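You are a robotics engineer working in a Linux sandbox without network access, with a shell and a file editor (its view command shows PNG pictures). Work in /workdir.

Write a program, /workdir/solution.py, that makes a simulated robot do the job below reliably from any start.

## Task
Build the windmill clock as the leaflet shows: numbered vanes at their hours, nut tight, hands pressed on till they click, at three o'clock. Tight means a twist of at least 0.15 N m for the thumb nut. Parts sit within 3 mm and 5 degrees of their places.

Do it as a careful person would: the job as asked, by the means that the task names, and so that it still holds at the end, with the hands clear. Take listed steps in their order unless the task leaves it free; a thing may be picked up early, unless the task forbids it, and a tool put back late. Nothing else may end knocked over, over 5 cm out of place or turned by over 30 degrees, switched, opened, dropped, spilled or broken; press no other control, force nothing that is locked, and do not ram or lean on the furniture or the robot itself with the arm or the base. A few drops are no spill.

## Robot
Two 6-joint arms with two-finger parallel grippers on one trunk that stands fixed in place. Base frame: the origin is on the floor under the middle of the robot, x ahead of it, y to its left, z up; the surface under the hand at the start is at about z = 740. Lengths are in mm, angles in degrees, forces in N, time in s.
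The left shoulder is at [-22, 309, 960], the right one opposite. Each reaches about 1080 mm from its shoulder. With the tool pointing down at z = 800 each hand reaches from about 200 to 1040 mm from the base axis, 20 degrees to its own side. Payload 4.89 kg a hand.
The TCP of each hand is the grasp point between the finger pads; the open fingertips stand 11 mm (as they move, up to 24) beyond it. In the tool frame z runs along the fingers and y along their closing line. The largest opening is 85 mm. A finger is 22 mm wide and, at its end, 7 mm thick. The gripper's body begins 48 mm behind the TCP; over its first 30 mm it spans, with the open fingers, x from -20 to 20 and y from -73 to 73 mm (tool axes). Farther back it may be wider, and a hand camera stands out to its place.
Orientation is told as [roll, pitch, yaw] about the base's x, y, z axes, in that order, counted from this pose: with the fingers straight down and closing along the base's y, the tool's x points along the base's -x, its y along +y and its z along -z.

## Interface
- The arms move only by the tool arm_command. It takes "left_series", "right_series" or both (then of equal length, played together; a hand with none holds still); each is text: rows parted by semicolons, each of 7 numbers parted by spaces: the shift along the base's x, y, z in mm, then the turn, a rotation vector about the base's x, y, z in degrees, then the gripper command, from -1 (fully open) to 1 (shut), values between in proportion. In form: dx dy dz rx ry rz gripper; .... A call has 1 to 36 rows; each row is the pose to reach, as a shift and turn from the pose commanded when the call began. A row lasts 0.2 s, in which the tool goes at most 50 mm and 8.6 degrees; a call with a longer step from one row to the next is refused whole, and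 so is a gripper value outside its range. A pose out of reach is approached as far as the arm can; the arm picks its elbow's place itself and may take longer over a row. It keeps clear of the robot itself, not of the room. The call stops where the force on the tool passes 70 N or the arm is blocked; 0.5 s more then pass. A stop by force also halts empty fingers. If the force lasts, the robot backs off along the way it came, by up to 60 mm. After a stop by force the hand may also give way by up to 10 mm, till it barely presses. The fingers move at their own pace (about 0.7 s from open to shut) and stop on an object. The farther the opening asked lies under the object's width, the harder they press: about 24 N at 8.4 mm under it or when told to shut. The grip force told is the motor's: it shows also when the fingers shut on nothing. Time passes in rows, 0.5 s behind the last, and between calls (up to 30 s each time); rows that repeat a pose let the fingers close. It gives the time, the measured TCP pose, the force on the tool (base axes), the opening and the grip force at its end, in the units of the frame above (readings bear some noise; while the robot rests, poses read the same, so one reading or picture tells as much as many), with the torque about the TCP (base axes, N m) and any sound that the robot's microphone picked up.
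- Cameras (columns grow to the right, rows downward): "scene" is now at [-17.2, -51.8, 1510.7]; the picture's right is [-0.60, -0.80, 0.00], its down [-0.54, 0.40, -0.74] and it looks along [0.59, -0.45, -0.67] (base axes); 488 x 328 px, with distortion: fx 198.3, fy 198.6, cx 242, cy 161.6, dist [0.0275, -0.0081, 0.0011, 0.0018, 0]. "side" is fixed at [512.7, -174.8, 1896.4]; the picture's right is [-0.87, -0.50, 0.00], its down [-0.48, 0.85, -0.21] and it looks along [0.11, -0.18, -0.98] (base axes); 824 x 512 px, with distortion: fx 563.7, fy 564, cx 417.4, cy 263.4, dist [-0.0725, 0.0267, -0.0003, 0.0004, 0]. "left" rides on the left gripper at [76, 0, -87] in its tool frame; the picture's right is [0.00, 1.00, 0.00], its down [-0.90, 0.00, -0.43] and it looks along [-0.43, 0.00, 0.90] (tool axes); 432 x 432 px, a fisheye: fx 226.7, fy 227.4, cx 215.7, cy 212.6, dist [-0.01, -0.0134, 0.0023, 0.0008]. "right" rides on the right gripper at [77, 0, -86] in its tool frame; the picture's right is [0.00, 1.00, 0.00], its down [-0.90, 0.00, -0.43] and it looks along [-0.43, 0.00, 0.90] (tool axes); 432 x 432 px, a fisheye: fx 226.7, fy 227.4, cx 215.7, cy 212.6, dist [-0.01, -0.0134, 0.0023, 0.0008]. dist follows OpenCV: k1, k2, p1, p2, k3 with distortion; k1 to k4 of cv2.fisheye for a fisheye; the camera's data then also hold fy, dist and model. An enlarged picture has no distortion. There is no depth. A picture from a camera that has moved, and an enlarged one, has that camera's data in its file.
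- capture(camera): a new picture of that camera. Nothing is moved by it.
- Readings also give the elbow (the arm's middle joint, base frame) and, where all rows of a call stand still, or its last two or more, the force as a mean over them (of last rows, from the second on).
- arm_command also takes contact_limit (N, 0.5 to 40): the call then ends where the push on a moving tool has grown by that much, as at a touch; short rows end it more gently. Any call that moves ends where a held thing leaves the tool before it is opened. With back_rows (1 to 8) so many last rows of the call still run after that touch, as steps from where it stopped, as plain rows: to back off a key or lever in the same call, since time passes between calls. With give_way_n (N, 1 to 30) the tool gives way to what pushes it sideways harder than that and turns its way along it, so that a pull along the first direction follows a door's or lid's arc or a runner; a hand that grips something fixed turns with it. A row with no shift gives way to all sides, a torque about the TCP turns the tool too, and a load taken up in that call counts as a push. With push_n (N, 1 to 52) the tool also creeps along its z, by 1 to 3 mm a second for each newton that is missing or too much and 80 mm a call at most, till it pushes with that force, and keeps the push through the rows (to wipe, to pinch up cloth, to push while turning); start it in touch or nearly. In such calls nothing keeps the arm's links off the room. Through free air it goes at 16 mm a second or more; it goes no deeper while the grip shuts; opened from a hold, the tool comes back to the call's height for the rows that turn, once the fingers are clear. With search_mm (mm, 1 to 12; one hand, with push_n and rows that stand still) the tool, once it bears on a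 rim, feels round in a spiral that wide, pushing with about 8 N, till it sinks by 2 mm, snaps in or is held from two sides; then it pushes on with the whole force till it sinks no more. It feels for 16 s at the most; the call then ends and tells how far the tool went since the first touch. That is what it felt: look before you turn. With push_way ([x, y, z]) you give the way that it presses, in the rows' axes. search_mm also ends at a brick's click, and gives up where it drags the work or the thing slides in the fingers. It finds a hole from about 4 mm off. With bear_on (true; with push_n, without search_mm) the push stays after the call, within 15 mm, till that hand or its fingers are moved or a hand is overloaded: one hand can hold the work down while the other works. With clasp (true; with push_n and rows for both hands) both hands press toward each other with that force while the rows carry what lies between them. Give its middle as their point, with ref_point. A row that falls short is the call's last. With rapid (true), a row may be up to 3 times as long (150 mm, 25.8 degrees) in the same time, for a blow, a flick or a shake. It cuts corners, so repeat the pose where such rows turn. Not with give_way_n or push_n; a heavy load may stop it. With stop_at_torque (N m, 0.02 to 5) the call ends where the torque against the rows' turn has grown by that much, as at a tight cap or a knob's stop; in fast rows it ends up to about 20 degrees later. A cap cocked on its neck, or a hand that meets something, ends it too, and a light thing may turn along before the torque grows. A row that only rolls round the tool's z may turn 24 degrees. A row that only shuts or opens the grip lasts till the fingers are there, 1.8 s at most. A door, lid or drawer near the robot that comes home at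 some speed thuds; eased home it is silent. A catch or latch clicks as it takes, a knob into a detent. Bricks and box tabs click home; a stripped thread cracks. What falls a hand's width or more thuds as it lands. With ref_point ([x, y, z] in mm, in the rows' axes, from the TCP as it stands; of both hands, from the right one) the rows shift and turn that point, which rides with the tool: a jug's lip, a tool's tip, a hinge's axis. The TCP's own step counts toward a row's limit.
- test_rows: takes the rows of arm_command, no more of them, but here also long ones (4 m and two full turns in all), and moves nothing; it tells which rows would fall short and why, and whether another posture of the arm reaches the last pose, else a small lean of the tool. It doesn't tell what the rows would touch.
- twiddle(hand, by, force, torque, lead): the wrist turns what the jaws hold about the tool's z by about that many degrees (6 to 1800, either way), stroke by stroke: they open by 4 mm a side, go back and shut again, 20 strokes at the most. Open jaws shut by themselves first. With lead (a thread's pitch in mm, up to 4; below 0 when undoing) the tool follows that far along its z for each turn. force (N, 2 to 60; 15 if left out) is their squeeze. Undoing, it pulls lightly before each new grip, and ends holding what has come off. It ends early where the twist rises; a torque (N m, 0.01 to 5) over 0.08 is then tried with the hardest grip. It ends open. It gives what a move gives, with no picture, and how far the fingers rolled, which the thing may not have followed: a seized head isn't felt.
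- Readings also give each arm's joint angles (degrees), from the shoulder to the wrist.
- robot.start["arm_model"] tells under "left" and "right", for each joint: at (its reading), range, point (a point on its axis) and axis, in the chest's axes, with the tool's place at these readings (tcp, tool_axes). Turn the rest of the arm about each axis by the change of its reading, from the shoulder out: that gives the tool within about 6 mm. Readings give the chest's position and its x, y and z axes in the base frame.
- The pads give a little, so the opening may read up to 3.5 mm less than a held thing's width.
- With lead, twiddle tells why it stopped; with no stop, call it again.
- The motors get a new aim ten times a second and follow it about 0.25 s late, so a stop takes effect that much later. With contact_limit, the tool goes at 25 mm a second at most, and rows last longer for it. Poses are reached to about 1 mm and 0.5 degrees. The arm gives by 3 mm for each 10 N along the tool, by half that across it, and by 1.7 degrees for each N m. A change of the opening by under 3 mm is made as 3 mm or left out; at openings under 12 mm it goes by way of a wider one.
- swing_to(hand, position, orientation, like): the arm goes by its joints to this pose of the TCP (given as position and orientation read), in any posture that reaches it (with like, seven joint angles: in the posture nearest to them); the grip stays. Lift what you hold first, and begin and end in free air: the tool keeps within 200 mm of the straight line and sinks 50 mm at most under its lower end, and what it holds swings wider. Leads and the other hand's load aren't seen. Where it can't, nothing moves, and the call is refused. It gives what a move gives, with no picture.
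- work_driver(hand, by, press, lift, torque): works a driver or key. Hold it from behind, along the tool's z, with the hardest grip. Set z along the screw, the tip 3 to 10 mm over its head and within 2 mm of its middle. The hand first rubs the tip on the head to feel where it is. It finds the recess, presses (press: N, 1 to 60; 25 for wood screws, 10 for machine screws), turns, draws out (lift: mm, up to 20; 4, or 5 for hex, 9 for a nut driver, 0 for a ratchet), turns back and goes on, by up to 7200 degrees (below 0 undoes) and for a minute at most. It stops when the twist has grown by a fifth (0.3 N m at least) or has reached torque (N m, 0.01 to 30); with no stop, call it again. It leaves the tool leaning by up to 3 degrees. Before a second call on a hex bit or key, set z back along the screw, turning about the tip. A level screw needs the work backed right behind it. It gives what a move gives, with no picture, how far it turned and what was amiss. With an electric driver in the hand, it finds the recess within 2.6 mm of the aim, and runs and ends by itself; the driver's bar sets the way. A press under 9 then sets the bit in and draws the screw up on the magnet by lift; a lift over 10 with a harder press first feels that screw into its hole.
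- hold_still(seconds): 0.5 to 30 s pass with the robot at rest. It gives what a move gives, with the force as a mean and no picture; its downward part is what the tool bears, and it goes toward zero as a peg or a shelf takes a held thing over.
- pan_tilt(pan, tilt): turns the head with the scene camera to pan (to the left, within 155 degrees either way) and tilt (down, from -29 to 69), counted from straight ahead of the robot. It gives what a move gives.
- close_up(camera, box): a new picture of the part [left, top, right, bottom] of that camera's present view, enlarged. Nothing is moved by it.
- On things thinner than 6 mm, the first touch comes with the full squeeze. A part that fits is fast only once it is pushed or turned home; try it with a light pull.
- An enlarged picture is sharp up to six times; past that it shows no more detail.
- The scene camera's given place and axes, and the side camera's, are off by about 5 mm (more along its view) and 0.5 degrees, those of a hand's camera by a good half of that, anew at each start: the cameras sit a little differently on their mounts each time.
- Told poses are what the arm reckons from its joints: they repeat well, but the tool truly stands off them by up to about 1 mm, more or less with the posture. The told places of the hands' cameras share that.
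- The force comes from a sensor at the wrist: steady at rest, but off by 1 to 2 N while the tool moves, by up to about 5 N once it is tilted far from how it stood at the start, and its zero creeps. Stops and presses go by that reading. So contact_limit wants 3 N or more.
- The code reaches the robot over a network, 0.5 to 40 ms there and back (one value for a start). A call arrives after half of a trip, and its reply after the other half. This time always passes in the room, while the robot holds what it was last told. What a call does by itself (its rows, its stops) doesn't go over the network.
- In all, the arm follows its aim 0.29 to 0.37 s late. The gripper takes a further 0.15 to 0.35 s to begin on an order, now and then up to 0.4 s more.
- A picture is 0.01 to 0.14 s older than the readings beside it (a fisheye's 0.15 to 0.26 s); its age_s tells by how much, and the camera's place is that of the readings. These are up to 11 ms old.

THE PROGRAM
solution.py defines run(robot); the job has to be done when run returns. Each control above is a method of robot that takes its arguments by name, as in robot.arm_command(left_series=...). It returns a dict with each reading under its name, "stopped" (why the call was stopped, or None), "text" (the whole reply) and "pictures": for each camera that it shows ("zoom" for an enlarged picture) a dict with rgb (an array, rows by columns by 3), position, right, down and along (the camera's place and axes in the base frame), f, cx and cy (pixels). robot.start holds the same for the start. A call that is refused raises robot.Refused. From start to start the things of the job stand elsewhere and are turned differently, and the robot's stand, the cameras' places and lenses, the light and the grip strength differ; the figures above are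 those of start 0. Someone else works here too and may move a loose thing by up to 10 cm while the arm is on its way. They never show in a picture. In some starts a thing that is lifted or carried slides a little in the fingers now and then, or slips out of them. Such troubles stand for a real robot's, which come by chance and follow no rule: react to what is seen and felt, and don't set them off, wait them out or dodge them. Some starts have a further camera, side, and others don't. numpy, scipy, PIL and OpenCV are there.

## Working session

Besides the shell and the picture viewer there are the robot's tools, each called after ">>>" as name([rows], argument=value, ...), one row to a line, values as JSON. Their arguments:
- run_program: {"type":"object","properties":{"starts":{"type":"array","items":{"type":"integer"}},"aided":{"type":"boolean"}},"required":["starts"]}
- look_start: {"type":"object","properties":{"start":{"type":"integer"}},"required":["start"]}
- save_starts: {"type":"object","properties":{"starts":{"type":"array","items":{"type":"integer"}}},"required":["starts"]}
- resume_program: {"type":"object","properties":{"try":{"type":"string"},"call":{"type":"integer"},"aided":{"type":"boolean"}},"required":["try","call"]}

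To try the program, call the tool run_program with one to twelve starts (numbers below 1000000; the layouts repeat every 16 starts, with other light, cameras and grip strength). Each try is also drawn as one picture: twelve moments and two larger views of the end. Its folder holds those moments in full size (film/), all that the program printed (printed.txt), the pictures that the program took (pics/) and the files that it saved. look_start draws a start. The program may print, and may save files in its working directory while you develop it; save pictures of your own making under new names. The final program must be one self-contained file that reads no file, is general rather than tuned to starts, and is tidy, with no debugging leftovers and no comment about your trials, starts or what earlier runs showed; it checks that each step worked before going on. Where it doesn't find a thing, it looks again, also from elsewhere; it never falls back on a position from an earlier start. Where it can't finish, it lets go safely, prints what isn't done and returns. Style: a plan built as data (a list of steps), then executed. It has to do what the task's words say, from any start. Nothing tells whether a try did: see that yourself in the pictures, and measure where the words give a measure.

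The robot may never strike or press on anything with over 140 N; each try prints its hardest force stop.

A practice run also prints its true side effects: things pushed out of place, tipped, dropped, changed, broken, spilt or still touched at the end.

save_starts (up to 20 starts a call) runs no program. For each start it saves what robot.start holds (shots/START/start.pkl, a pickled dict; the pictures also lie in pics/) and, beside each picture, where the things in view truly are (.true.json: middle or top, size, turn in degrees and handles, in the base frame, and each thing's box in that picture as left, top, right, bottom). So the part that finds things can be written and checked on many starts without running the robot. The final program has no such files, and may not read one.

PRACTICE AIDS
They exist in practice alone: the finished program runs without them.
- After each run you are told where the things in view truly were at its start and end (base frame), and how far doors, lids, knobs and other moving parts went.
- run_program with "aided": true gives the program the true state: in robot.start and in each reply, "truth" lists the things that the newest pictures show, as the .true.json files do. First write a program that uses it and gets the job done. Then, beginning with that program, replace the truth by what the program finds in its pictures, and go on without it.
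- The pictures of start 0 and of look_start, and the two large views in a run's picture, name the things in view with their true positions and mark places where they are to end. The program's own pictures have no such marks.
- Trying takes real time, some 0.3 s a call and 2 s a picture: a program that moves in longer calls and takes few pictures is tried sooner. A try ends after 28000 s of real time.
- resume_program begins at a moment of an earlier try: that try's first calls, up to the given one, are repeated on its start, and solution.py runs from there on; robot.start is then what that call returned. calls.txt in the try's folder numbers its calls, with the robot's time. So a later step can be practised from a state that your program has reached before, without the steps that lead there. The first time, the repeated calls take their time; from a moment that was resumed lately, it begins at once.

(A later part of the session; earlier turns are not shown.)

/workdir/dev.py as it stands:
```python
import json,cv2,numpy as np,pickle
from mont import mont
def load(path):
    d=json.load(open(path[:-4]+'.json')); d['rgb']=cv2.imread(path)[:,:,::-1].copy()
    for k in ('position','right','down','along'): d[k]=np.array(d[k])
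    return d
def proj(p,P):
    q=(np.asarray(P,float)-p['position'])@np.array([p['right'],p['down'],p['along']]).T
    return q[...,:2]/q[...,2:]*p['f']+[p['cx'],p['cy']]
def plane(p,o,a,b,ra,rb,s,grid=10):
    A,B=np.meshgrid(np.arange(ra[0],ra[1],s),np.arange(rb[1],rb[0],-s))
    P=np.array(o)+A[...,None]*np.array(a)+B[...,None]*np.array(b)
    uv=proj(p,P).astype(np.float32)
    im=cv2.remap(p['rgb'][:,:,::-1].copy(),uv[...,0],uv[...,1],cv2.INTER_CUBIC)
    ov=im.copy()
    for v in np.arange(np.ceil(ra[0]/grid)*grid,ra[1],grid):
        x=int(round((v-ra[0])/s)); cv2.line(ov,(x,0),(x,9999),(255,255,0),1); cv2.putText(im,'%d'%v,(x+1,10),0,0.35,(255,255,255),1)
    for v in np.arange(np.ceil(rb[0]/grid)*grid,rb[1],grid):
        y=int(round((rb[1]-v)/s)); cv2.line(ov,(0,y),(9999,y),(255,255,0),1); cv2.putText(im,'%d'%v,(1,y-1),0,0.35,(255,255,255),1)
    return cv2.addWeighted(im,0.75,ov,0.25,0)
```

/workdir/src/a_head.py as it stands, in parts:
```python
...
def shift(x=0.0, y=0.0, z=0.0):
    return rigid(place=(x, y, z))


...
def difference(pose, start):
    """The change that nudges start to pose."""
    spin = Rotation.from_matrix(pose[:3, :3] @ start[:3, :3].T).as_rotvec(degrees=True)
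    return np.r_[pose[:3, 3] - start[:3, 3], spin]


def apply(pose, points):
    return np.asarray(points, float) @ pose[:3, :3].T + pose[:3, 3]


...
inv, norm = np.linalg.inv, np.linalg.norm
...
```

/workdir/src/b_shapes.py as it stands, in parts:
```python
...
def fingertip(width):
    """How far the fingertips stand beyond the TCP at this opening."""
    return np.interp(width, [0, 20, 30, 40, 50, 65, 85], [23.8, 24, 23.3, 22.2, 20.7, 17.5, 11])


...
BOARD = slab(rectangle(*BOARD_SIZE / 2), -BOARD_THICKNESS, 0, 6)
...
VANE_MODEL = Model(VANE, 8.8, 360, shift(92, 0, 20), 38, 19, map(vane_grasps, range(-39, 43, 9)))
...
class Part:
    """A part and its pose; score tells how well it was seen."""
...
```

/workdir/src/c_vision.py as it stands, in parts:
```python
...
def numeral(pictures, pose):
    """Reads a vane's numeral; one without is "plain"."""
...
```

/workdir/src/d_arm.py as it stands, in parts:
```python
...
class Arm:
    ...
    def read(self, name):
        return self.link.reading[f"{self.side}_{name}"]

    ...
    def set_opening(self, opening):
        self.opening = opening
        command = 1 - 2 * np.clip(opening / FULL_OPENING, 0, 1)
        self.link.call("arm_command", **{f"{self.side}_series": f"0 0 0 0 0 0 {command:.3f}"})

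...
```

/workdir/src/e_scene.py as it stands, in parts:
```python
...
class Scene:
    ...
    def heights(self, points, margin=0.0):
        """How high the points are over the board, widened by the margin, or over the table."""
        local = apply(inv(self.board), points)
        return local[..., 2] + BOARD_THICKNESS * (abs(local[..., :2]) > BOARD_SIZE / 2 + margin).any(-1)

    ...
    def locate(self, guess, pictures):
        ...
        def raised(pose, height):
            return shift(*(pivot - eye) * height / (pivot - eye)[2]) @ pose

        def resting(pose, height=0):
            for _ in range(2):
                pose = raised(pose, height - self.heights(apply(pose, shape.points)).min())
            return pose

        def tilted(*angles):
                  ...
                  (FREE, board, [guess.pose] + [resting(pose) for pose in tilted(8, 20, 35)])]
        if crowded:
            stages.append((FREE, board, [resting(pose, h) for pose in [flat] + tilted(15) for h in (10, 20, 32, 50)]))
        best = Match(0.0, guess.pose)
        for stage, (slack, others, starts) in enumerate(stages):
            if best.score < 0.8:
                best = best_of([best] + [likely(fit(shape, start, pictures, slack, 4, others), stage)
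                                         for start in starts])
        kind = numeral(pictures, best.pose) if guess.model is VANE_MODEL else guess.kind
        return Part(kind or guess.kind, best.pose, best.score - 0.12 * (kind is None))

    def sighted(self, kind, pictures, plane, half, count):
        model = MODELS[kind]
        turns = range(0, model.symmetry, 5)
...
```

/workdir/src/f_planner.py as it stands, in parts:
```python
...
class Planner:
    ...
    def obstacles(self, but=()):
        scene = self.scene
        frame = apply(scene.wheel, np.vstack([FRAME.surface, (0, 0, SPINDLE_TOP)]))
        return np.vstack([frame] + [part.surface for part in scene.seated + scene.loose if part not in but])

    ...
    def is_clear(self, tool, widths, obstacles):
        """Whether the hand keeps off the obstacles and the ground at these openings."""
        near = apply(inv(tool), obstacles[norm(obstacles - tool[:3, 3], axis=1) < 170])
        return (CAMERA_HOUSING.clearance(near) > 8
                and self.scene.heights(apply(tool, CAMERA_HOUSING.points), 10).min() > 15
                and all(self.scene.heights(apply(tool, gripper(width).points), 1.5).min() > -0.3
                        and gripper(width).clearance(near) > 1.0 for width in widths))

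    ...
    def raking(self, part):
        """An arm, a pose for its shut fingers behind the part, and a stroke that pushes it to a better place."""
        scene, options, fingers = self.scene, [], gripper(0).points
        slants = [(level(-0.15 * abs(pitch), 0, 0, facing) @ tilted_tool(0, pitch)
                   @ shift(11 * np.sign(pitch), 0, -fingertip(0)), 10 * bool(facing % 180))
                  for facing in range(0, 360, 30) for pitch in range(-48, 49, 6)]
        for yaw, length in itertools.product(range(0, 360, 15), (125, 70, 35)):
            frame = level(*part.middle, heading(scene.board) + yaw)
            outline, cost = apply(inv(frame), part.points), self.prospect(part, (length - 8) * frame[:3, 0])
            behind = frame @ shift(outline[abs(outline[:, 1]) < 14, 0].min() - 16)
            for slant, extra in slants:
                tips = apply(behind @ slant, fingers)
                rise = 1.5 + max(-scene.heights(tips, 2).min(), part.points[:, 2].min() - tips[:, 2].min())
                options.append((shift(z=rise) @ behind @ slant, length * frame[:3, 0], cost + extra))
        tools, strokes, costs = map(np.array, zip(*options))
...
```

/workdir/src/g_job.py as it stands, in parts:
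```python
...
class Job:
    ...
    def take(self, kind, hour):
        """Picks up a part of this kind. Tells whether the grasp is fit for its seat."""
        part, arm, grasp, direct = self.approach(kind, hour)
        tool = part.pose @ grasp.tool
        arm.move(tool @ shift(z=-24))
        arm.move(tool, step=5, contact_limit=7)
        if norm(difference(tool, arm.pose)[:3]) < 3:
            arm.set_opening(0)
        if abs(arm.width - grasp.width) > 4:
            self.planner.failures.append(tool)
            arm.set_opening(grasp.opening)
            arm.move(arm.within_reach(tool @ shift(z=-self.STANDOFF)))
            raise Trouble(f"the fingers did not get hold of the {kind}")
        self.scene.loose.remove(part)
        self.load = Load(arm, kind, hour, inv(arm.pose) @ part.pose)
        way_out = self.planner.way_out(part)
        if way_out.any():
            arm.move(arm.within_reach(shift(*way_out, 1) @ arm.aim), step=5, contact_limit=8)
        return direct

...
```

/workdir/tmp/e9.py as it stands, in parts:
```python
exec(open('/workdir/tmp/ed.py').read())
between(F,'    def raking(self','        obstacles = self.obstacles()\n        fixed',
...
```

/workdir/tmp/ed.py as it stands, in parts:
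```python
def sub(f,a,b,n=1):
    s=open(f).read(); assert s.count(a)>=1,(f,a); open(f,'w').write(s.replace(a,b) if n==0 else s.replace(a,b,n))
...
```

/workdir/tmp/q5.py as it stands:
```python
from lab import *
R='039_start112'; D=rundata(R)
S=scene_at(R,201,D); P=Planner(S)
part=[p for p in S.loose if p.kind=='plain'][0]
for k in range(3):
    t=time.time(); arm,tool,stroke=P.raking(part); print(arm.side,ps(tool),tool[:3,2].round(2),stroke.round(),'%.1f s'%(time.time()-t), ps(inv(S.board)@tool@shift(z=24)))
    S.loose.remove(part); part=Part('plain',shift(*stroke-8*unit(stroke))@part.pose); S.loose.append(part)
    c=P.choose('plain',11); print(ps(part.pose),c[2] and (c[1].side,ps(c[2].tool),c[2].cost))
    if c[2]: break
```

```bash
cd /workdir && cat src/c_vision.py src/d_arm.py; cat exp/dev.py; cat mk.sh; cat lab.py | head -80; cat tmp/p1s.sh; cat tmp/ed.py
```

```text
# ---------------------------------------------------------------- pictures

Match = namedtuple("Match", "score pose")
# How far a fitted pose may stray from its guess: shifts along x, y, z and turns about them.
FIXED = np.full(6, 0.01)
FLAT = np.array([30, 30, 0.01, 0.01, 0.01, 30])
LEVEL = np.array([30, 30, 10, 0.01, 0.01, 30])
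FREE = np.array([30, 30, 4, 12, 12, 30])
MOUNT = np.array([3, 3, 7, 0.4, 0.4, 0.4])


def best_of(matches):
    return max(matches, key=lambda match: match.score, default=Match(0.0, np.eye(4)))


class Camera:
    """Takes enlarged pictures; mount is how the camera truly sits, relative to its told place."""

    def __init__(self, robot, name):
        self.robot, self.name, self.mount = robot, name, np.eye(4)
        self.native = robot.start["pictures"][name]
        self.size = np.array(self.native["rgb"].shape[1::-1])

    def picture(self, place=None, points=None, hand=Shape()):
        """A picture of the whole view, or of these points as the camera sees them from its place."""
        low, high = np.zeros(2), self.size
        if points is not None:
            local = apply(inv(place), points)
            slope = norm(local[:, :2], axis=1) / np.maximum(local[:, 2], 1)
            spread = np.arctan(slope).clip(0, 0.95) if self.native["model"] == "fisheye" else slope
            pixels = (unit(local[:, :2]) * spread[:, None] * self.native["f"]
                      + (self.native["cx"], self.native["cy"])).clip(0, self.size)
            half = np.maximum(np.ptp(pixels, axis=0) / 2 + 6, 40)
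            middle = ((pixels.min(0) + pixels.max(0)) / 2)
            low, high = (middle - half).clip(0), np.minimum(middle + half, self.size)
        reply = self.robot.close_up(camera=self.name, box=[int(v) for v in (*low, *high)])
        return Picture(reply["pictures"]["zoom"], self, hand)


def told_place(data):
    return rigid(np.transpose([data["right"], data["down"], data["along"]]), data["position"])


class Picture:
    """A picture without distortion; hand is the shape of the gripper that stands in its way."""

    def __init__(self, data, camera, hand):
        self.colours = cv2.GaussianBlur(data["rgb"].astype(np.float32), (0, 0), 0.8)
        self.told, self.camera, self.hand = told_place(data), camera, hand
        self.focal, self.middle = data["f"], np.array([data["cx"], data["cy"]]) - 0.25     # to pixel centres

    @property
    def place(self):
        return self.told @ self.camera.mount

    def project(self, points):
        local = apply(inv(self.place), points)
        return local[..., :2] / np.maximum(local[..., 2:], 1) * self.focal + self.middle

    def shows(self, points):
        pixels = self.project(points)
        shown = ((pixels > 2) & (pixels < np.subtract(self.colours.shape[1::-1], 3))).all(-1)
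        shown[shown] = ~self.hand.hides(points[shown], self.place[:3, 3])
        return shown

    def sample(self, pixels):
        return cv2.remap(self.colours, pixels.astype(np.float32), None, cv2.INTER_LINEAR,
                         borderMode=cv2.BORDER_REPLICATE)

    def edges_across(self, pixels, normals, reach):
        """Edges on a line across each pixel: their offsets and strengths from 0 to 1."""
        offsets = np.arange(-np.ceil(reach) - 2, np.ceil(reach) + 3)
        line = pixels[:, None] + offsets[:, None] * normals[:, None]
        aside = 1.5 * normals[:, None, ::-1] * (1, -1)
        before, on, after = (self.sample(line + k * aside) for k in (-1, 0, 1))
        profile = (before + on + after) / 3
        slope = norm(profile[:, 2:] - profile[:, :-2], axis=-1) / 2
        low, peak, high = slope[:, :-2], slope[:, 1:-1], slope[:, 2:]
        drift = norm(after - before, axis=-1)[:, 2:-2] / 3
        faint = 1.8 + 0.012 * profile[:, 2:-2].mean(-1)
        strength = (peak ** 2 - 2 * drift ** 2).clip(0) / (peak ** 2 + faint ** 2)
        fine = 0.5 * (low - high) / np.minimum(low - 2 * peak + high, -1e-6)
        return offsets[2:-2] + fine.clip(-1, 1), strength * (peak >= low) * (peak > high)


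class Trace:
    """The edges that one picture shows near those of a shape, within reach (mm) of them."""

    def __init__(self, picture, shape, pose, reach, others):
        eye = picture.place[:3, 3]
        points, tangents = shape.edges(apply(inv(pose), eye))
        placed = apply(pose, points)
        seen = picture.shows(placed)
        seen[seen] = ~others.hides(placed[seen], eye)
        self.picture, self.points, self.share = picture, points[seen], seen.mean()
        if seen.any():
            self.pixels = picture.project(placed[seen])
            along = picture.project(apply(pose, self.points + tangents[seen])) - self.pixels
            scale = picture.focal / np.median(norm(placed[seen] - eye, axis=1))
            self.normals = unit(along)[:, ::-1] * (1, -1)
            self.weights = (norm(along, axis=1) / scale).clip(0, 1)
            self.reach = max(reach * scale, 3)
            self.offsets, self.strengths = picture.edges_across(self.pixels, self.normals, self.reach)

    def gaps(self, pose, spread):
        """How far the edges found lie from the shape's, and how likely each is the right one."""
        moved = ((self.picture.project(apply(pose, self.points)) - self.pixels) * self.normals).sum(1)
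        gaps = self.offsets - moved[:, None]
        return gaps, self.strengths * np.exp(-0.5 * (gaps / spread) ** 2)

    def equations(self, pose, spread):
        """Weighted rows for a change of the pose and of the camera's mount, and their right side."""
        gaps, likely = self.gaps(pose, spread)
        total = likely.sum(1) + 1e-9
        place, placed = self.picture.place, apply(pose, self.points)
        local = apply(inv(place), placed)
        slope = np.c_[self.normals, -(self.normals * local[:, :2]).sum(1) / local[:, 2]]
        slope *= self.picture.focal / local[:, 2:]
        pull = slope @ place[:3, :3].T
        rows = np.c_[pull, np.radians(np.cross(placed - pose[:3, 3], pull)),
                     -slope, -np.radians(np.cross(local, slope))]
        weight = np.sqrt(self.weights * total / (total + 0.3)) / (0.5 + spread)
        return rows * weight[:, None], (likely * gaps).sum(1) / total * weight


def fit(shape, guess, pictures, slack, reach, others=Shape(), calibrate=False):
    """Moves the shape from the guess until its edges lie on those in the pictures.

    The score is the share of its edges found there. With calibrate, the camera's mount is fitted too.
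    """
    pose, camera = guess, pictures[0].camera
    firmness = 1 / np.r_[slack[:5], FIXED[5] if shape is COVER else slack[5], MOUNT]     # the cover is round
    free = 12 if calibrate else 6
    for near, rounds in ((reach, 8), (reach / 4, 4), (0, 3)):
        traces = [Trace(picture, shape, pose, near, others) for picture in pictures]
        traces = [trace for trace in traces if len(trace.points) >= 8]
        if sum(max(trace.share, len(trace.points) / 400) for trace in traces) < 0.2:
            return Match(0.0, guess)
        for progress in np.linspace(1, 0, rounds):
            rows, sides = zip(*(t.equations(pose, (t.reach / 2.5) ** progress) for t in traces))
            drift = np.r_[difference(pose, guess), difference(camera.mount, np.eye(4))]
            rows = np.vstack([*rows, np.diag(firmness)])[:, :free]
            change = np.linalg.solve(rows.T @ rows, rows.T @ np.r_[(*sides, -drift * firmness)])
            pose = nudged(pose, change[:6])
            if calibrate:
                camera.mount = camera.mount @ nudged(np.eye(4), change[6:])
    found = np.concatenate([trace.gaps(pose, 1.0)[1].max(1) for trace in traces])
    return Match(np.average(found, weights=np.concatenate([t.weights for t in traces])), pose)


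def flatten(pictures, plane, half, pixel):
    """What the pictures show of a plane around its origin; rows go along its x, columns along y."""
    x, y = np.meshgrid(*(np.arange(-h, h + pixel / 2, pixel) for h in half), indexing="ij")
    points = apply(plane, np.stack([x, y, 0 * x], -1))
    image, known = np.zeros((*x.shape, 3), np.float32), np.zeros(x.shape, bool)
    for picture in pictures:
        new = ~known
        new[new] = picture.shows(points[new])
        image[new], known = picture.sample(picture.project(points))[new], known | new
    return image, known


def sightings(shape, face, pictures, plane, half, pixel, turns=range(0, 360, 5), count=6, dark=()):
    """Likely poses of a shape that lies on the plane, by the outline that it has at the height face.

    At the points dark, if any, the shape is darker than what lies around it.
    """
    image, known = flatten(pictures, plane @ shift(z=face), half, pixel)
    tone = np.log(cv2.GaussianBlur(image, (0, 0), 0.7) + 25)
    dx, dy = (cv2.Sobel(tone, cv2.CV_32F, *order) / 8 for order in ((0, 1), (1, 0)))
    xx, xy, yy = (cv2.GaussianBlur((a * b).sum(-1), (0, 0), 0.8) for a, b in ((dx, dx), (dx, dy), (dy, dy)))
    known = cv2.erode(known.astype(np.float32), np.ones((7, 7)))
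    points, tangents = shape.edges(np.array([0, 0, 1e4]))
    chosen = np.flatnonzero((abs(points[:, 2] - face) < 1) & (abs(tangents[:, 2]) < 0.5))
    chosen = chosen[::1 + len(chosen) // 70]
    points, ways = points[chosen], np.degrees(np.arctan2(tangents[chosen, 1], tangents[chosen, 0]))
    middle = points.mean(0) * (1, 1, 0)
    margin = int(norm(points - middle, axis=1).max() / pixel) + 2
    fields = []
    for angle in np.radians(np.arange(0, 180, 15)):
        c, s = np.cos(angle), np.sin(angle)
        across = s * s * xx - 2 * s * c * xy + c * c * yy
        field = (4 * across - 3 * (xx + yy)).clip(0) / (across + 0.025 ** 2) * known
        field = cv2.dilate(field.astype(np.float32), np.ones((3, 3)))
        fields.append(np.pad(cv2.GaussianBlur(field, (0, 0), 0.8), margin))
    darkness = cv2.morphologyEx(tone.max(-1), cv2.MORPH_BLACKHAT, np.ones((int(26 / pixel) | 1,) * 2))
    darkness = np.pad((darkness / 0.35).clip(0, 1), margin)

    def mean_under(layers, spots, yaw):
        steps = np.rint(apply(turn(z=yaw), spots - middle) / pixel).astype(int) + margin
        return sum(layer[row:row + len(known), column:column + known.shape[1]]
                   for layer, (row, column, _) in zip(layers, steps)) / len(steps)

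    scores = np.array([mean_under([fields[round(way / 15) % 12] for way in ways + yaw], points, yaw)
                       * (mean_under(itertools.repeat(darkness), dark, yaw) if len(dark) else 1) for yaw in turns])
    best, found = scores.max(0), []
    while len(found) < count and best.max() > 0.3:
        row, column = np.unravel_index(best.argmax(), best.shape)
        yaw = turns[scores[:, row, column].argmax()]
        pose = plane @ level(row * pixel - half[0], column * pixel - half[1], 0, yaw) @ shift(*-middle)
        found.append(Match(best.max(), pose))
        cv2.circle(best, (int(column), int(row)), int(20 / pixel), 0, -1)
    return found


def numeral(pictures, pose):
    """Reads a vane's numeral; one without is "plain"."""
    image, known = flatten(pictures, pose @ shift(42, 0, 9), (15, 16), 0.5)
    grey = image.mean(-1)[:, ::-1]
    paper = cv2.morphologyEx(grey, cv2.MORPH_CLOSE, np.ones((1, 17)))
    ink = (1 - (grey + 5) / (paper + 5)).astype(np.float32)
    if known.mean() < 0.9:
        return None
    if np.percentile(ink, 90) < 0.15:
        return "plain"
    likeness = {}
    for name, strokes in NUMERALS.items():
        pattern = np.zeros((51, 55), np.float32)
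        for bottom, top in strokes:
            cv2.line(pattern, (round(27 + 2 * bottom), 3), (round(27 + 2 * top), 47), 1, 5)
        pattern = cv2.GaussianBlur(pattern, (0, 0), 1.2)
        likeness[name] = cv2.matchTemplate(ink, pattern, cv2.TM_CCOEFF_NORMED).max()
    best = max(likeness, key=likeness.get)
    return best if likeness[best] > 0.55 else None


# ---------------------------------------------------------------- arms

Posture = namedtuple("Posture", "spare roll bearing forearm")


class Arm:
    """One arm: its reach, its straight moves, its gripper and its camera."""

    WRIST_LIMIT = 166.0    # the last joint is kept this near the middle of its range
    SPARE_REACH = 9.0
    LOWEST_WRIST = TABLE + 120

    def __init__(self, link, side):
        self.link, self.side = link, side
        model = link.robot.start["arm_model"][side]
        joints = np.array(model["point"]) + link.reading["chest position"]
        across = np.array(model["axis"][1])
        flat = joints - np.outer(joints @ across, across)
        self.base = joints[0]
        self.offset = np.dot(joints[6] - joints[0], across)
        self.length = norm(flat[3] - flat[1]) + norm(flat[4] - flat[3])
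        self.knuckle = norm((flat[6] - flat[5])[:2])
        self.hand_length = model["point"][5][2] - model["tcp"][2]
        self.aim = self.pose
        self.opening = FULL_OPENING
        self.camera = Camera(link.robot, side)
        self.lens = inv(self.pose) @ told_place(self.camera.native)
        self.calibrated = False

    def read(self, name):
        return self.link.reading[f"{self.side}_{name}"]

    @property
    def pose(self):
        spin = Rotation.from_euler("xyz", self.read("orientation"), degrees=True).as_matrix()
        return rigid(spin, self.read("position")) @ DOWN

    @property
    def width(self):
        return self.read("width")

    def posture(self, poses):
        """For tool poses: the reach to spare, the hand's roll, the arm's bearing and the forearm's end."""
        along, camera_side = poses[..., :3, 2], poses[..., :3, 0]
        wrist = poses[..., :3, 3] - self.hand_length * along - self.base
        radius = np.maximum(norm(wrist[..., :2], axis=-1), abs(self.offset) + 1)
        bearing = np.arctan2(wrist[..., 1], wrist[..., 0]) - np.arcsin(self.offset / radius)
        across = np.stack([-np.sin(bearing), np.cos(bearing), 0 * bearing], -1)
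        outward = unit(np.cross(along, across))
        knuckle = wrist - self.knuckle * outward - self.offset * across
        stretch = norm(knuckle, axis=-1)
        roll = np.arctan2((np.cross(outward, camera_side) * along).sum(-1),
                          -(outward * camera_side).sum(-1))
        height = np.minimum(wrist[..., 2], knuckle[..., 2]) + self.base[2]
        spare = np.min([self.length - stretch, stretch - 180, height - self.LOWEST_WRIST], axis=0)
        return Posture(spare, np.degrees(roll), np.degrees(bearing), knuckle + self.base)

    def reaches(self, poses, spare=SPARE_REACH, wrist=WRIST_LIMIT):
        posture = self.posture(poses)
        return (posture.spare >= spare) & (abs(posture.roll) <= wrist)

    def line(self, start, end, step=45.0):
        """Poses from start to end, a row apart; the wrist turns the way that its range allows."""
        def split(pose):
            axis = np.cross([0, 0, -1], pose[:3, 2])
            tilt, posture = unit(axis) * lean(pose), self.posture(pose)
            return tilt, heading(turn(*-tilt) @ pose @ DOWN), posture.roll + posture.bearing
< truncated lines 296-305 >
...the poses, one a row. Returns why it stopped early, or None."""
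        poses = list(poses) + [poses[-1]]
        command = 1 - 2 * np.clip(self.opening / FULL_OPENING, 0, 1)
        while poses:
            rows = [difference(pose, self.aim) for pose in poses[:36]]
            rows = list(itertools.takewhile(lambda row: norm(row[3:]) < 150, rows))
            text = "; ".join(" ".join(f"{v:.3f}" for v in (*row, command)) for row in rows)
            stopped = self.link.call("arm_command", **{f"{self.side}_series": text}, **options)
            done, poses = poses[:len(rows)], poses[len(rows):]
            if stopped:
                way = [nudged(start, s * difference(end, start))
                       for start, end in zip([self.aim] + done, done) for s in np.linspace(0, 1, 17)]
                nearest = min(way, key=lambda pose: norm(difference(pose, self.pose)))
                self.aim = nearest if "row's line" in stopped else self.pose
                return stopped
            off = difference(self.pose, done[-1])
            fell_short = norm(off[:3]) > 6 + 0.7 * norm(self.read("wrist_force")) or norm(off[3:]) > 3
            self.aim = self.pose if fell_short else done[-1]
        return None

    def move(self, *targets, step=45.0, **options):
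        poses = [self.aim]
        for target in targets:
            if abs(difference(target, poses[-1])).max() > 0.05:
                poses += self.line(poses[-1], target, step)
        return self.follow(poses[1:] or poses, **options)

    def within_reach(self, pose):
        """The pose, drawn toward the arm's base as far as needed."""
        short = max(self.SPARE_REACH / 2 - self.posture(pose).spare, 0)
        return shift(*unit((self.base - pose[:3, 3]) * (1, 1, 0)) * 1.2 * short) @ pose

    def travel(self, pose, height):
        """Up to this height at least, across and down to the pose."""
        height = max(height, min(self.aim[2, 3], pose[2, 3]))
        above = [self.within_reach(shift(z=max(height - p[2, 3], 0)) @ p) for p in (self.aim, pose)]
        if self.move(*above, pose):
            raise Trouble(f"the {self.side} arm met something on its way")

    def set_opening(self, opening):
        self.opening = opening
        command = 1 - 2 * np.clip(opening / FULL_OPENING, 0, 1)
        self.link.call("arm_command", **{f"{self.side}_series": f"0 0 0 0 0 0 {command:.3f}"})

    def picture(self, points=None):
        if self.link.last != "hold_still":
            self.link.call("hold_still", seconds=0.5)
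            if norm(difference(self.pose, self.aim)[:3]) > 1.5 + 0.55 * norm(self.read("wrist_force")):
                self.aim = self.pose       # at rest and unloaded, the tool stands where it is aimed
        return self.camera.picture(self.pose @ self.lens, points, gripper(round(self.width)).at(self.pose))


class Link:
    """The robot's controls, with the newest readings and what has been heard."""

    def __init__(self, robot):
        self.robot, self.reading, self.last, self.heard = robot, robot.start, None, ""

    @property
    def clicked(self):
        return "snap" in self.heard or "click" in self.heard

    def call(self, control, **arguments):
        try:
            self.reading = getattr(self.robot, control)(**arguments)
        except self.robot.Refused as refusal:
            raise Trouble(f"{control} was refused: {refusal}") from None
        self.last = control
        self.heard += f" {self.reading.get('heard') or ''}"
        return self.reading["stopped"]


# ======================= development harness (not part of the solution)
import time as _time, pickle as _pickle, traceback as _tb, sys as _sys, json as _json, os as _os
_LOG=open('log.txt','w',buffering=1); _META=[]; _STATES={}; _T0=_time.time()
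def ps(T): return '[%.1f %.1f %.1f | yaw %.1f lean %.1f]'%(*T[:3,3],heading(T),lean(T))
def pd(v): return '('+' '.join('%.1f'%x for x in v)+')'
def log(*a): print(*a,file=_LOG)
class Spy:
    def __init__(s, robot, n=0):
        s._r=robot; s.start=robot.start; s.Refused=robot.Refused; s.last=robot.start; s.n=n
    def __getattr__(s, name):
        f=getattr(s._r,name)
        def call(**kw):
            fr=_sys._getframe(1); names=[]
            while fr and len(names)<40: names.append(fr.f_code.co_name); fr=fr.f_back
            tag='<'.join([n for n in names if n not in ('call','follow','move','picture','<lambda>','<listcomp>','wrapper','travel','<genexpr>')][:2])
            try: r=f(**kw)
            except s.Refused as e: log('REFUSED',name,tag,e); raise
            s.n+=1
            if name in ('close_up','capture'):
                d=dict(list(r['pictures'].values())[0]); d.pop('rgb'); c=kw['camera']; d.update(cam=c,tag=tag,box=kw.get('box'),call=s.n)
                if c in ('left','right'):
                    spin=Rotation.from_euler('xyz',s.last[c+'_orientation'],degrees=True).as_matrix()
                    d.update(tool=rigid(spin,s.last[c+'_position'])@DOWN,width=s.last[c+'_width'])
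                    d['mount']=[a.camera.mount for a in _JOB.scene.arms if a.side==c][0]
                    d.update(wheel=_JOB.scene.wheel,board=_JOB.scene.board,mounted=list(_JOB.scene.mounted),loose=[(p.kind,p.pose) for p in _JOB.scene.loose],
                             load=_JOB.load and (_JOB.load.kind,_JOB.load.hold))
                _META.append(d); log('#%d'%s.n,'pic',c,tag)
            else:
                s.last=r; h=kw.get('hand') or ('left' if 'left_series' in kw else 'right' if 'right_series' in kw else (_JOB.scene.working.side if _JOB.scene.working else 'right'))
                opts={k:v for k,v in kw.items() if not k.endswith('series') and k!='hand'}
                if name!='hold_still' or r.get('heard') or r['stopped'] or 'nut' in tag or 'press' in tag:
                    log('#%d'%s.n,'t%.0f/%.0f'%(r['t'],_time.time()-_T0),name[:4],h[0],tag,opts or '',pd(r[h+'_position']),pd(r[h+'_orientation']),'w',r[h+'_width'],'F',pd(r.get(h+'_mean force',r[h+'_wrist_force'])),'Mz',r[h+'_torque'][2],
                        r.get('heard') or '',('STOP '+r['stopped'][:150]) if r['stopped'] else '')
                extra=[l for l in r['text'].split('\n') if not any(l.startswith(k) for k in ('left','right','t:','chest','head','heard','stopped'))]
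                if extra and any(extra): log('   text:',' / '.join(extra)[:500])
            return r
        return call
_fit=fit
def fit(shape,guess,pictures,slack,reach,others=Shape(),calibrate=False):
    m=_fit(shape,guess,pictures,slack,reach,others,calibrate); who=_sys._getframe(1).f_code.co_name
    if who=='<genexpr>': who=_sys._getframe(2).f_code.co_name
    if who in ('measure_load','track_wheel','is_seated','survey'): log('     fit',who,len(shape.points),'%.2f'%m.score,ps(m.pose),pd(difference(m.pose,guess)))
    return m
def _wrap(cls,name,show):
    f=getattr(cls,name)
    def wrapper(self,*a,**k):
        t=_time.process_time(); r=f(self,*a,**k); log('  ==',name,show(self,a,r),'cpu %.1f'%(_time.process_time()-t)); return r
    setattr(cls,name,wrapper)
_wrap(Scene,'survey',lambda s,a,r:(a,[(p.kind,ps(p.pose),round(p.score,2)) for p in s.loose]))
_wrap(Scene,'examine',lambda s,a,r:r and (r.kind,ps(r.pose),round(r.score,2),pd(difference(r.pose,a[0].pose))))
_wrap(Scene,'calibrate',lambda s,a,r:(ps(s.wheel),pd(difference(a[0].camera.mount,np.eye(4)))))
_wrap(Scene,'find_wheel',lambda s,a,r:ps(s.wheel))
_wrap(Planner,'choose',lambda s,a,r:r[2] and (a,ps(r[0].pose),r[1].side,ps(r[2].tool),r[2].cost,r[2].width,r[2].opening,r[3]))
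_wrap(Planner,'free_spot',lambda s,a,r:ps(r))
_wrap(Job,'settle',lambda s,a,r:'%.1f'%(s.load.pose[2,3]-(s.scene.wheel@a[0])[2,3]))
_wrap(Job,'point',lambda s,a,r:pd(difference(s.load.pose,s.scene.wheel@a[0])))
def _state(job):
    S=job.scene
    return dict(home=job.home,todo=set(job.todo),fastened=job.fastened,wheel=S.wheel,board=S.board,mounted=list(S.mounted),loose=[(p.kind,p.pose,p.score) for p in S.loose],leads=list(S.leads),working=S.working and S.working.side,
        arms={a.side:dict(aim=a.aim,opening=a.opening,mount=a.camera.mount,calibrated=a.calibrated) for a in S.arms},
        load=job.load and (job.load.arm.side,job.load.kind,job.load.hour,job.load.hold))
def _restore(job,st):
    S=job.scene; A={a.side:a for a in S.arms}
    S.wheel,S.board,S.mounted,S.leads,S.working=st['wheel'],st['board'],st['mounted'],st['leads'],A.get(st['working'])
    job.home=st.get('home',st['wheel'])
    S.loose=[Part(*p) for p in st['loose']]; job.fastened=st.get('fastened',('nut',12) in S.mounted)
    for k,v in st['arms'].items(): a=A[k]; a.aim,a.opening,a.camera.mount,a.calibrated=v['aim'],v['opening'],v['mount'],v['calibrated']
    if st['load']: job.load=Load(A[st['load'][0]],*st['load'][1:])
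def checkpoint(job,index):
    spy=job.link.robot; _STATES[spy.n]=dict(_state(job),index=index,reading={k:v for k,v in spy.last.items() if k!='pictures'})
    _pickle.dump(dict(states=_STATES,meta=_META,start=spy.start),open('dev.pkl','wb'))
STOP_AT=None; RESUME=None; EXPERIMENT=None
def run(robot):
    global _JOB
    index=0
    if RESUME:
        old=_pickle.load(open('/workdir/runs/%s/dev.pkl'%RESUME[0],'rb')); st=old['states'][RESUME[1]]
        spy=Spy(robot,RESUME[1]); spy.start=old['start']; job=_JOB=Job(spy); spy.last=job.link.reading=st['reading']; _restore(job,st); index=RESUME[2] if len(RESUME)>2 else st['index']
    else:
        spy=Spy(robot); job=_JOB=Job(spy)
    job.todo=set(range(index,len(PLAN)))
    if RESUME and len(RESUME)==2 and 'todo' in st: job.todo=set(st['todo'])
    class Stop(Exception): pass
    perform=job.perform
    def traced(step):
        nonlocal index
        index=min(job.todo); checkpoint(job,index); log('STEP',index,describe(step),'call',spy.n)
        if step.action==STOP_AT or index==STOP_AT: raise Stop
        perform(step)
    job.perform=traced
    try:
        if EXPERIMENT: EXPERIMENT(job)
        else:
            job.work(); index=min(job.todo,default=len(PLAN))
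            checkpoint(job,index); log('END',index,'call',spy.n)
            job.withdraw()
    except Stop: pass
    except BaseException: print(_tb.format_exc()[-700:]); log(_tb.format_exc())
    checkpoint(job,index) if spy.n not in _STATES else None
    print('reached step',index,'of',len(PLAN),'calls',spy.n,'t',spy.last['t'],'real',int(_time.time()-_T0))
_print=print
def print(*a,**k):
    _print(*a,**k)
    if 'file' not in k: _print('PRINT',*a,file=_LOG)
_wrap(Planner,'raking',lambda s,a,r:(r[0].side,ps(r[1]),pd(r[2])))
_wrap(Scene,'amiss',lambda s,a,r:r)
_wrap(Job,'nip_up',lambda s,a,r:r)

_wrap(Planner,'handle',lambda s,a,r:(r[0].side,ps(r[1].tool),ps(a[0])))
#!/bin/bash
# mk.sh            -> final solution ; mk.sh dev 'python lines' [file] -> with harness
cd /workdir
cat src/[a-g]_*.py > solution.py
if [ "$1" = dev ]; then cat exp/dev.py >> solution.py; [ -n "$3" ] && cat "$3" >> solution.py; echo "$2" >> solution.py; fi
python3 -m py_compile solution.py && wc -l solution.py
import pickle,json,time,glob,sys
from mont import mont
def load(*names):
    g={}
    exec(compile(''.join(open(f'/workdir/src/{n}.py').read() for n in names),'sol','exec'),g); return g
globals().update({k:v for k,v in load('a_head','b_shapes','c_vision').items() if not k.startswith('__')})
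class Cam:
    def __init__(s,mount=np.eye(4)): s.mount=mount
def pic(d,cam):
    hand=gripper(d['width']).at(d['tool']) if 'tool' in d else Shape()
    p=Picture(d,cam,hand); p.rgb=d['rgb']; return p
def overlay(p,items,k=2,others=Shape()):
    im=cv2.resize(p.rgb[:,:,::-1],None,fx=k,fy=k,interpolation=cv2.INTER_CUBIC)
    for shape,pose in items:
        P,_=shape.edges(apply(inv(pose),p.place[:3,3])); P=apply(pose,P); P=P[p.shows(P)&~others.hides(P,p.place[:3,3])]
        for u in p.project(P): cv2.circle(im,(int((u[0]*k+(k-1)/2)*16),int((u[1]*k+(k-1)/2)*16)),14,(0,255,0),-1,cv2.LINE_AA,4)
    return im
def ps(T): return '[%.1f %.1f %.1f | yaw %.1f lean %.1f]'%(*T[:3,3],heading(T),lean(T))
G=load('a_head','b_shapes','c_vision','d_arm','e_scene','f_planner','g_job'); globals().update({k:v for k,v in G.items() if not k.startswith('__')})
class FakeRobot:
    def __init__(s,n): s.start=pickle.load(open(f'/workdir/shots/{n%16}/start.pkl','rb'))
def truth(n):
    T={}
    for f in glob.glob(f'/workdir/shots/{n%16}/pics/*.true.json'):
        for t in json.load(open(f))['things']: T[(t['name'],tuple(t['centre']))]=t
    return list(T.values())
NAMES={'plain vane':'plain','number three vane':'III','number six vane':'VI','number nine vane':'IX','hub cover':'cover','thumb nut':'nut','hour hand':'hour hand','minute hand':'minute hand'}
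def rundata(run): return pickle.load(open(f'/workdir/runs/{run}/dev.pkl','rb'))
def runpic(run,call,D=None):
    D=D or rundata(run); d=dict([m for m in D['meta'] if m['call']==call][0])
    files=sorted(glob.glob(f'/workdir/runs/{run}/pics/*_zoom.png'),key=lambda f:int(f.split('/')[-1].split('_')[0]))[-len(D['meta']):]
    d['rgb']=cv2.imread(files[[m['call'] for m in D['meta']].index(call)])[:,:,::-1].copy()
    p=pic(d,Cam(d.get('mount',np.eye(4)))); p.d=d; return p
def clock_of(mounted): return FRAME+joined(MODELS[k].shape.at(seat(k,h)) for k,h in mounted)
def sheet(ims,cols=3,size=520,out='/workdir/tmp/a.png'):
    ims=[cv2.copyMakeBorder(cv2.resize(i,None,fx=size/max(i.shape[:2]),fy=size/max(i.shape[:2]),interpolation=cv2.INTER_AREA),0,size,0,size,0)[:size,:size] for i in ims]
    ims+=[0*ims[0]]*(-len(ims)%cols)
    cv2.imwrite(out,np.vstack([np.hstack(ims[k:k+cols]) for k in range(0,len(ims),cols)]))
def auto(p,k=2):
    d=p.d; items=[]; others=Shape()
    if d.get('load'): items.append((MODELS[d['load'][0]].shape,d['tool']@d['load'][1])); others=items[0][0].at(items[0][1])
    im=overlay(p,items+[(MODELS[k_].shape,T) for k_,T in d['loose']],k)
    im2=overlay(p,[(clock_of(d['mounted']),d['wheel'])],k,others)
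    m=(im2[...,1]>200)&(im2[...,0]<80)&(im2[...,2]<80); im[m]=(255,255,0)
    return im
class FakeLink:
    def __init__(s,start): s.robot=type('R',(),{'start':start})(); s.reading=start
def scene_at(run,call,D=None):
    D=D or rundata(run); d=[m for m in D['meta'] if m['call']==call][0]
    S=Scene(FakeLink(D['start'])); S.wheel,S.board,S.mounted=d['wheel'],d['board'],list(d['mounted']); S.loose=[Part(k,T) for k,T in d['loose']]
    return S
python3 < tmp/p1.py 2>&1 | python3 -c "
import sys,re
for l in sys.stdin:
    s=l.strip()
    items=re.split(r' \| (?=[a-zA-Z]+[0-9]+:|draw)',s)
    print(items[0][:140]); print('     ','\n      '.join(i for i in items[1:] if 'RELAY' in i or 'RAKE' in i or 'NONE' in i or re.search(r'p(1[2-9]|2[0-9]|3[0-9]|4[0-9]|5[0-9])',i)))
"
def sub(f,a,b,n=1):
    s=open(f).read(); assert s.count(a)>=1,(f,a); open(f,'w').write(s.replace(a,b) if n==0 else s.replace(a,b,n))
def between(f,a,b,new):
    s=open(f).read(); i=s.index(a); j=s.index(b,i); open(f,'w').write(s[:i]+new+s[j:])
A,B,C,D,E,F,G=['/workdir/src/'+n+'.py' for n in ('a_head','b_shapes','c_vision','d_arm','e_scene','f_planner','g_job')]
```

```bash
cd /workdir && cp -r src tmp/src_bak5 && cat > tmp/e10.py <<'EOF'
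exec(open('/workdir/tmp/ed.py').read())
sub(F,'''                   @ shift(11 * np.sign(pitch), 0, -fingertip(0)), 10 * bool(facing % 180))
''','''                   @ shift(11 * np.sign(pitch), 0, -fingertip(0)),
                   0.6 * abs(pitch * np.cos(np.radians(facing))) + 10 * bool(facing % 180) + 5 * bool(facing % 90))
''')
sub(F,'''        near = apply(inv(tool), obstacles[norm(obstacles - tool[:3, 3], axis=1) < 170])
''','''        obstacles = np.vstack([obstacles, apply(shift(z=-1.3) @ self.scene.board, BOARD.points)])
        near = apply(inv(tool), obstacles[norm(obstacles - tool[:3, 3], axis=1) < 170])
''')
sub(G,'''        if norm(difference(tool, arm.pose)[:3]) < 3:
            arm.set_opening(0)
        if abs(arm.width - grasp.width) > 4:
            self.planner.failures.append(tool)
''','''        short = difference(arm.pose, tool)[:3]
        if norm(short) < 3 and short[2] < 1.3:
            arm.set_opening(0)
        if abs(arm.width - grasp.width) > 4:
            self.planner.failures.append(tool)
            self.scene.leads.append(part.middle)
''')
sub(E,'''        def resting(pose, height=0):
            for _ in range(2):
                pose = raised(pose, height - self.heights(apply(pose, shape.points)).min())
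            return pose
''','''        def resting(pose, height=0, margin=0):
            for _ in range(2):
                pose = raised(pose, height - self.heights(apply(pose, shape.points), margin).min())
            return pose
''')
sub(E,'''        kind = numeral(pictures, best.pose) if guess.model is VANE_MODEL else guess.kind
        return Part(kind or guess.kind, best.pose, best.score - 0.12 * (kind is None))
''','''        kind = numeral(pictures, best.pose) if guess.model is VANE_MODEL else guess.kind
        afloat = self.heights(apply(best.pose, shape.points), -2.5).min() > 0 and not crowded
        pose = resting(best.pose, margin=-2.5) if afloat else best.pose
        return Part(kind or guess.kind, pose, best.score - 0.12 * (kind is None))
''')
EOF
python3 tmp/e10.py && ./mk.sh && cat tmp/p2.py | head -60; cat tmp/p1.py
```

```text
1762 solution.py
from lab import *
import random
L=pickle.load(open('tmp/layouts.pkl','rb')); L={k:v for k,v in L.items() if k not in (0,10,13,14)}
rng=np.random.default_rng(int(__import__('os').environ.get('SEED',0)))
def poly(p): 
    P=p.points[:,:2].astype(np.float32); return cv2.convexHull(P)
def overlap(a,b): return cv2.intersectConvexConvex(poly(a),poly(b))[0]>1
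stats=Counter(); t0=time.time(); ims=[]
def draw(S,part,hist):
    im=np.full((500,1000,3),255,np.uint8); c=S.board[:2,3]
    def px(P): return np.c_[500-(P[:,1]-c[1]),250-(P[:,0]-c[0])].astype(int)
    for P,col in [(apply(S.board,BOARD.points),(0,120,200)),(apply(S.wheel,S.clock.points),(0,0,0))]+[(p.points,(120,120,120)) for p in S.loose]+[(h,(0,0,255)) for h in hist]:
        for u in px(P): cv2.circle(im,tuple(map(int,u)),1,col,-1)
    return im
while time.time()-t0<150:
    n=rng.choice(list(L)); parts,wheel,board=L[n]
    J=Job(FakeRobot(n)); S=J.scene; S.wheel,S.board=wheel,board; S.loose=[Part(k,p) for k,p in parts]
    steps=[s for s in PLAN if s.kind and s.action!='tighten_nut']; k=rng.integers(len(steps))
    for _,kind,hour in steps[:k]:
        c=[p for p in S.loose if p.kind==kind]; S.loose.remove(min(c,key=lambda p:abs(p.middle[1]-wheel[1,3]))); S.mounted.append((kind,hour))
    _,kind,hour=steps[k]
    part=min([p for p in S.loose if p.kind==kind],key=lambda p:abs(p.middle[1]-wheel[1,3])); S.loose.remove(part)
    for _ in range(300):
        q=Part(kind,level(*(part.pose[:2,3]+rng.uniform(-110,110,2)),board[2,3],heading(part.pose)+rng.normal(0,25)))
        loc=apply(inv(board),q.points)
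        if (abs(loc[:,:2])>BOARD_SIZE/2+10).any() or S.from_spindle(q.points)<119 or any(overlap(q,p) for p in S.loose): continue
        d=KDTree(J.planner.obstacles()[:,:2]).query(q.points[:,:2])[0].min()
        if d<4: break
    else: continue
    S.loose.append(q); S.loose=[p for p in S.loose if p is q or p.kind!=kind or True]
    hist=[]; res=None
    for r in range(6):
        others=[p for p in S.loose if p.kind==kind and p is not q]
        for p in others: p.kind='_'+p.kind
        part,arm,g,direct=J.planner.choose(kind,hour)
        for p in others: p.kind=p.kind[1:]
        if g is not None: res=f'{r} rakes'; break
        try: a,t,s=J.planner.raking(q)
        except Trouble: res='stuck'; break
        J.planner.failures.append(t); hist.append(q.points); u=unit(s)
        for _ in range(int((norm(s)-8)/4)):
            q.pose=shift(*4*u)@q.pose
            for p in S.loose:
                if p is not q and overlap(p,q): p.pose=shift(*4*u)@p.pose; stats['pushed other']+=.1
        if S.from_spindle(q.points)<117: stats['hit wheel']+=1
    stats[res,'vane' if q.model is VANE_MODEL else kind]+=1
    if res!='0 rakes' and len(ims)<60: ims.append((res,draw(S,q,hist+[q.points])))
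for k in sorted(stats,key=str): print(k,stats[k])
ims.sort(key=lambda x:str(x[0]),reverse=True)
I=[cv2.putText(cv2.resize(i,None,fx=.55,fy=.55,interpolation=cv2.INTER_AREA),str(r),(5,20),0,.6,(0,0,0)) for r,i in ims[:12]]; I+=[I[0]*0]*(-len(I)%3)
cv2.imwrite('tmp/a.png',np.vstack([np.hstack(I[k:k+3]) for k in range(0,len(I),3)]))
from lab import *
L=pickle.load(open('tmp/layouts.pkl','rb'))
RP,RW=Arm.pose,Arm.width
def plan(n,parts,wheel,board,only=None):
    J=Job(FakeRobot(n)); S=J.scene; S.wheel,S.board=wheel,board; S.loose=[Part(k,p) for k,p in parts]
    out=[]; t0=time.time()
    for step,kind,hour in [s for s in PLAN if s.kind and s.action!='tighten_nut']:
        if step=='set_vane' and hour==3:
            place=J.planner.working_place(); d=norm((place-S.wheel)[:3,3])
            if d>8: a,g=J.planner.handle(place); out.append('draw %.0f %s %s RAKE'%(d,a.side,ps(g.tool))); S.wheel=place
        part,arm,g,direct=J.planner.choose(kind,hour)
        if g is None:
            try: a,t,s=J.planner.raking(part); out.append(f'{kind}{hour}:RAKE {a.side} {ps(t)} {s.round()}')
            except Trouble as e: out.append(f'{kind}{hour}:NONE')
            S.loose.remove(part); continue
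        S.working=arm; S.loose.remove(part)
        s=f'{kind[:3]}{hour}:{arm.side[0]} x{(g.tool@shift(z=fingertip(g.width)))[0,3]:.0f} p{lean(g.tool):.0f} c{g.cost:.0f}'
        if not direct:
            Arm.pose=property(lambda s:s._p); Arm.width=property(lambda s:s._w)
            arm._p=part.pose@g.tool; arm._w=g.width
            t1=time.time()
            try:
                spot=J.planner.free_spot(Load(arm,kind,hour,inv(g.tool)))
                S.loose.append(Part(kind,spot)); part,arm,g,direct=J.planner.choose(kind,hour); S.loose.remove(part)
                s+=f' RELAY{ps(inv(board)@spot)} {time.time()-t1:.1f}s {arm.side[0]} p{lean(g.tool):.0f} {direct}'
            except Trouble as e: s+=' RELAY '+str(e)
            Arm.pose,Arm.width=RP,RW
        S.mounted.append((kind,hour)); out.append(s)
    a,g=J.planner.handle(wheel); out.append('draw back %s %s RAKE'%(a.side,ps(g.tool)))
    print(n,ps(wheel),'%.1fs'%(time.time()-t0),' | '.join(out))
for n in L: plan(n,*L[n])
```

```bash
cd /workdir && time bash tmp/p1s.sh; python3 < tmp/q5.py 2>&1 | tail -20
```

```text
1 [834.6 -14.3 748.7 | yaw 0.4 lean 0.0] 2.1s draw 28 right [-109.7 0.0 30.0 | yaw 90.0 lean 0.0] RAKE
      pla11:l x15 p9 c3 RELAY[40.0 380.0 0.0 | yaw 30.0 lean 0.0] 0.5s l p6 True
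      nut12:r x-1 p30 c19 RELAY[-40.0 -200.0 0.0 | yaw 120.0 lean 0.0] 0.7s r p0 True
      draw back right [-134.0 -0.0 42.5 | yaw 180.0 lean 0.0] RAKE
10 [650.2 -459.6 749.9 | yaw -45.7 lean 0.0] 1.7s III3:r x15 p0 c0
      pla10:r x33 p18 c10
      pla11:r x15 p48 c54 RELAY[0.1 220.0 0.0 | yaw 0.0 lean 0.0] 0.4s r p0 True
      nut12:r x-1 p30 c19 RELAY[-60.0 -260.0 0.0 | yaw 60.0 lean 0.0] 0.7s r p0 True
      draw back right [-134.0 -0.0 42.5 | yaw 0.0 lean 0.0] RAKE
2 [785.2 35.2 749.4 | yaw 0.1 lean 0.0] 2.0s III3:l x15 p0 c0
      pla10:r x15 p0 c0 RELAY[-60.0 -239.9 0.0 | yaw 90.0 lean 0.0] 0.7s l p0 True
      pla11:l x-12 p22 c53 RELAY[100.0 260.0 0.0 | yaw -120.0 lean 0.0] 0.5s l p0 True
      draw back right [-134.0 -0.0 42.5 | yaw 180.0 lean 0.0] RAKE
5 [834.3 34.2 749.4 | yaw -0.0 lean 0.0] 1.0s draw 36 right [-109.7 0.0 30.0 | yaw 90.0 lean 0.0] RAKE
      pla11:r x15 p0 c0 RELAY[-80.0 -220.0 -0.0 | yaw 150.0 lean 0.0] 0.4s l p0 True
      min12:r x0 p12 c11
      draw back right [-134.0 -0.0 42.5 | yaw 180.0 lean 0.0] RAKE
6 [835.3 -14.5 749.9 | yaw -0.2 lean 0.0] 1.6s draw 28 right [-109.7 0.0 30.0 | yaw 90.0 lean 0.0] RAKE
      pla10:l x15 p18 c5
      plain11:RAKE left [1073.5 446.3 769.9 | yaw -150.2 lean 36.0] [-125.    1.    0.]
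      draw back right [-134.0 -0.0 42.5 | yaw 0.0 lean 0.0] RAKE
7 [835.9 -15.0 748.7 | yaw -0.1 lean 0.0] 1.1s draw 28 right [-109.7 0.0 30.0 | yaw 90.0 lean 0.0] RAKE
      pla11:l x15 p18 c5 RELAY[-60.1 200.0 0.0 | yaw 180.0 lean 0.0] 0.5s l p6 True
      cov12:r x0 p18 c5
      draw back right [-134.0 -0.0 42.5 | yaw 180.0 lean 0.0] RAKE
9 [834.6 35.1 749.6 | yaw 0.1 lean 0.0] 1.1s draw 36 right [-109.7 0.0 30.0 | yaw 90.0 lean 0.0] RAKE
      pla11:r x15 p0 c0 RELAY[-80.0 -220.0 0.0 | yaw 150.0 lean 0.0] 0.4s l p0 True
      draw back right [-134.0 -0.0 42.5 | yaw 180.0 lean 0.0] RAKE
0 [651.0 -460.8 749.8 | yaw -45.4 lean 0.0] 1.1s III3:r x15 p0 c0
      pla11:r x-3 p50 c102 RELAY[40.0 280.0 0.0 | yaw -30.0 lean 0.0] 0.4s r p0 True
      draw back right [-134.0 -0.0 42.5 | yaw 0.0 lean 0.0] RAKE
13 [884.6 35.1 749.6 | yaw 0.1 lean 0.0] 1.0s draw 88 right [-109.7 0.0 30.0 | yaw 90.0 lean 0.0] RAKE
      pla11:l x15 p9 c3 RELAY[-80.0 240.0 -0.0 | yaw -120.0 lean 0.0] 0.4s l p0 True
      cov12:r x0 p12 c4
      draw back right [-134.0 -0.0 42.5 | yaw 180.0 lean 0.0] RAKE
14 [884.6 -14.9 749.6 | yaw 0.1 lean 0.0] 1.1s draw 76 right [-109.7 0.0 30.0 | yaw 90.0 lean 0.0] RAKE
      pla11:l x15 p12 c4 RELAY[-80.0 220.0 0.0 | yaw 150.0 lean 0.0] 0.4s l p6 True
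      draw back right [-134.0 -0.0 42.5 | yaw 180.0 lean 0.0] RAKE
right [1076.4 -233.0 767.6 | yaw -15.1 lean 42.0] [ 0.65 -0.17 -0.74] [-88.  89.   0.] 1.1 s [155.8 470.3 -0.1 | yaw 30.0 lean 42.0]
[942.5 -94.9 745.9 | yaw -44.5 lean 17.7] ('right', '[-11.0 -1.6 25.6 | yaw -6.6 lean 48.3]', 87.65)
real	0m15.265s
user	0m14.612s
sys	0m0.272s
```

```bash
cd /workdir && python3 < tmp/p2.py 2>&1 | tail -30
```

```text
('0 rakes', 'cover') 34
('0 rakes', 'hour hand') 27
('0 rakes', 'nut') 28
('0 rakes', 'vane') 328
('1 rakes', 'vane') 15
(None, 'vane') 1
pushed other 23.10000000000006
```

```bash
cd /workdir && ./mk.sh dev 'RESUME=("039_start112",192); STOP_AT=13' && grep ^STEP runs/039_start112/log.txt | head -20
```

```text
1874 solution.py
STEP 0 look round call 0
STEP 1 draw frame near call 34
STEP 2 set vane (III at 3) call 34
STEP 3 set vane (VI at 6) call 50
STEP 4 set vane (IX at 9) call 64
STEP 5 set vane (plain at 1) call 78
STEP 6 set vane (plain at 2) call 95
STEP 7 set vane (plain at 4) call 112
STEP 8 set vane (plain at 5) call 130
STEP 9 set vane (plain at 7) call 144
STEP 10 set vane (plain at 8) call 159
STEP 11 set vane (plain at 10) call 174
STEP 12 set vane (plain at 11) call 192
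STEP 12 set vane (plain at 11) call 238
STEP 12 set vane (plain at 11) call 318
STEP 12 set vane (plain at 11) call 423
STEP 12 set vane (plain at 11) call 482
STEP 12 set vane (plain at 11) call 620
STEP 12 set vane (plain at 11) call 679
```

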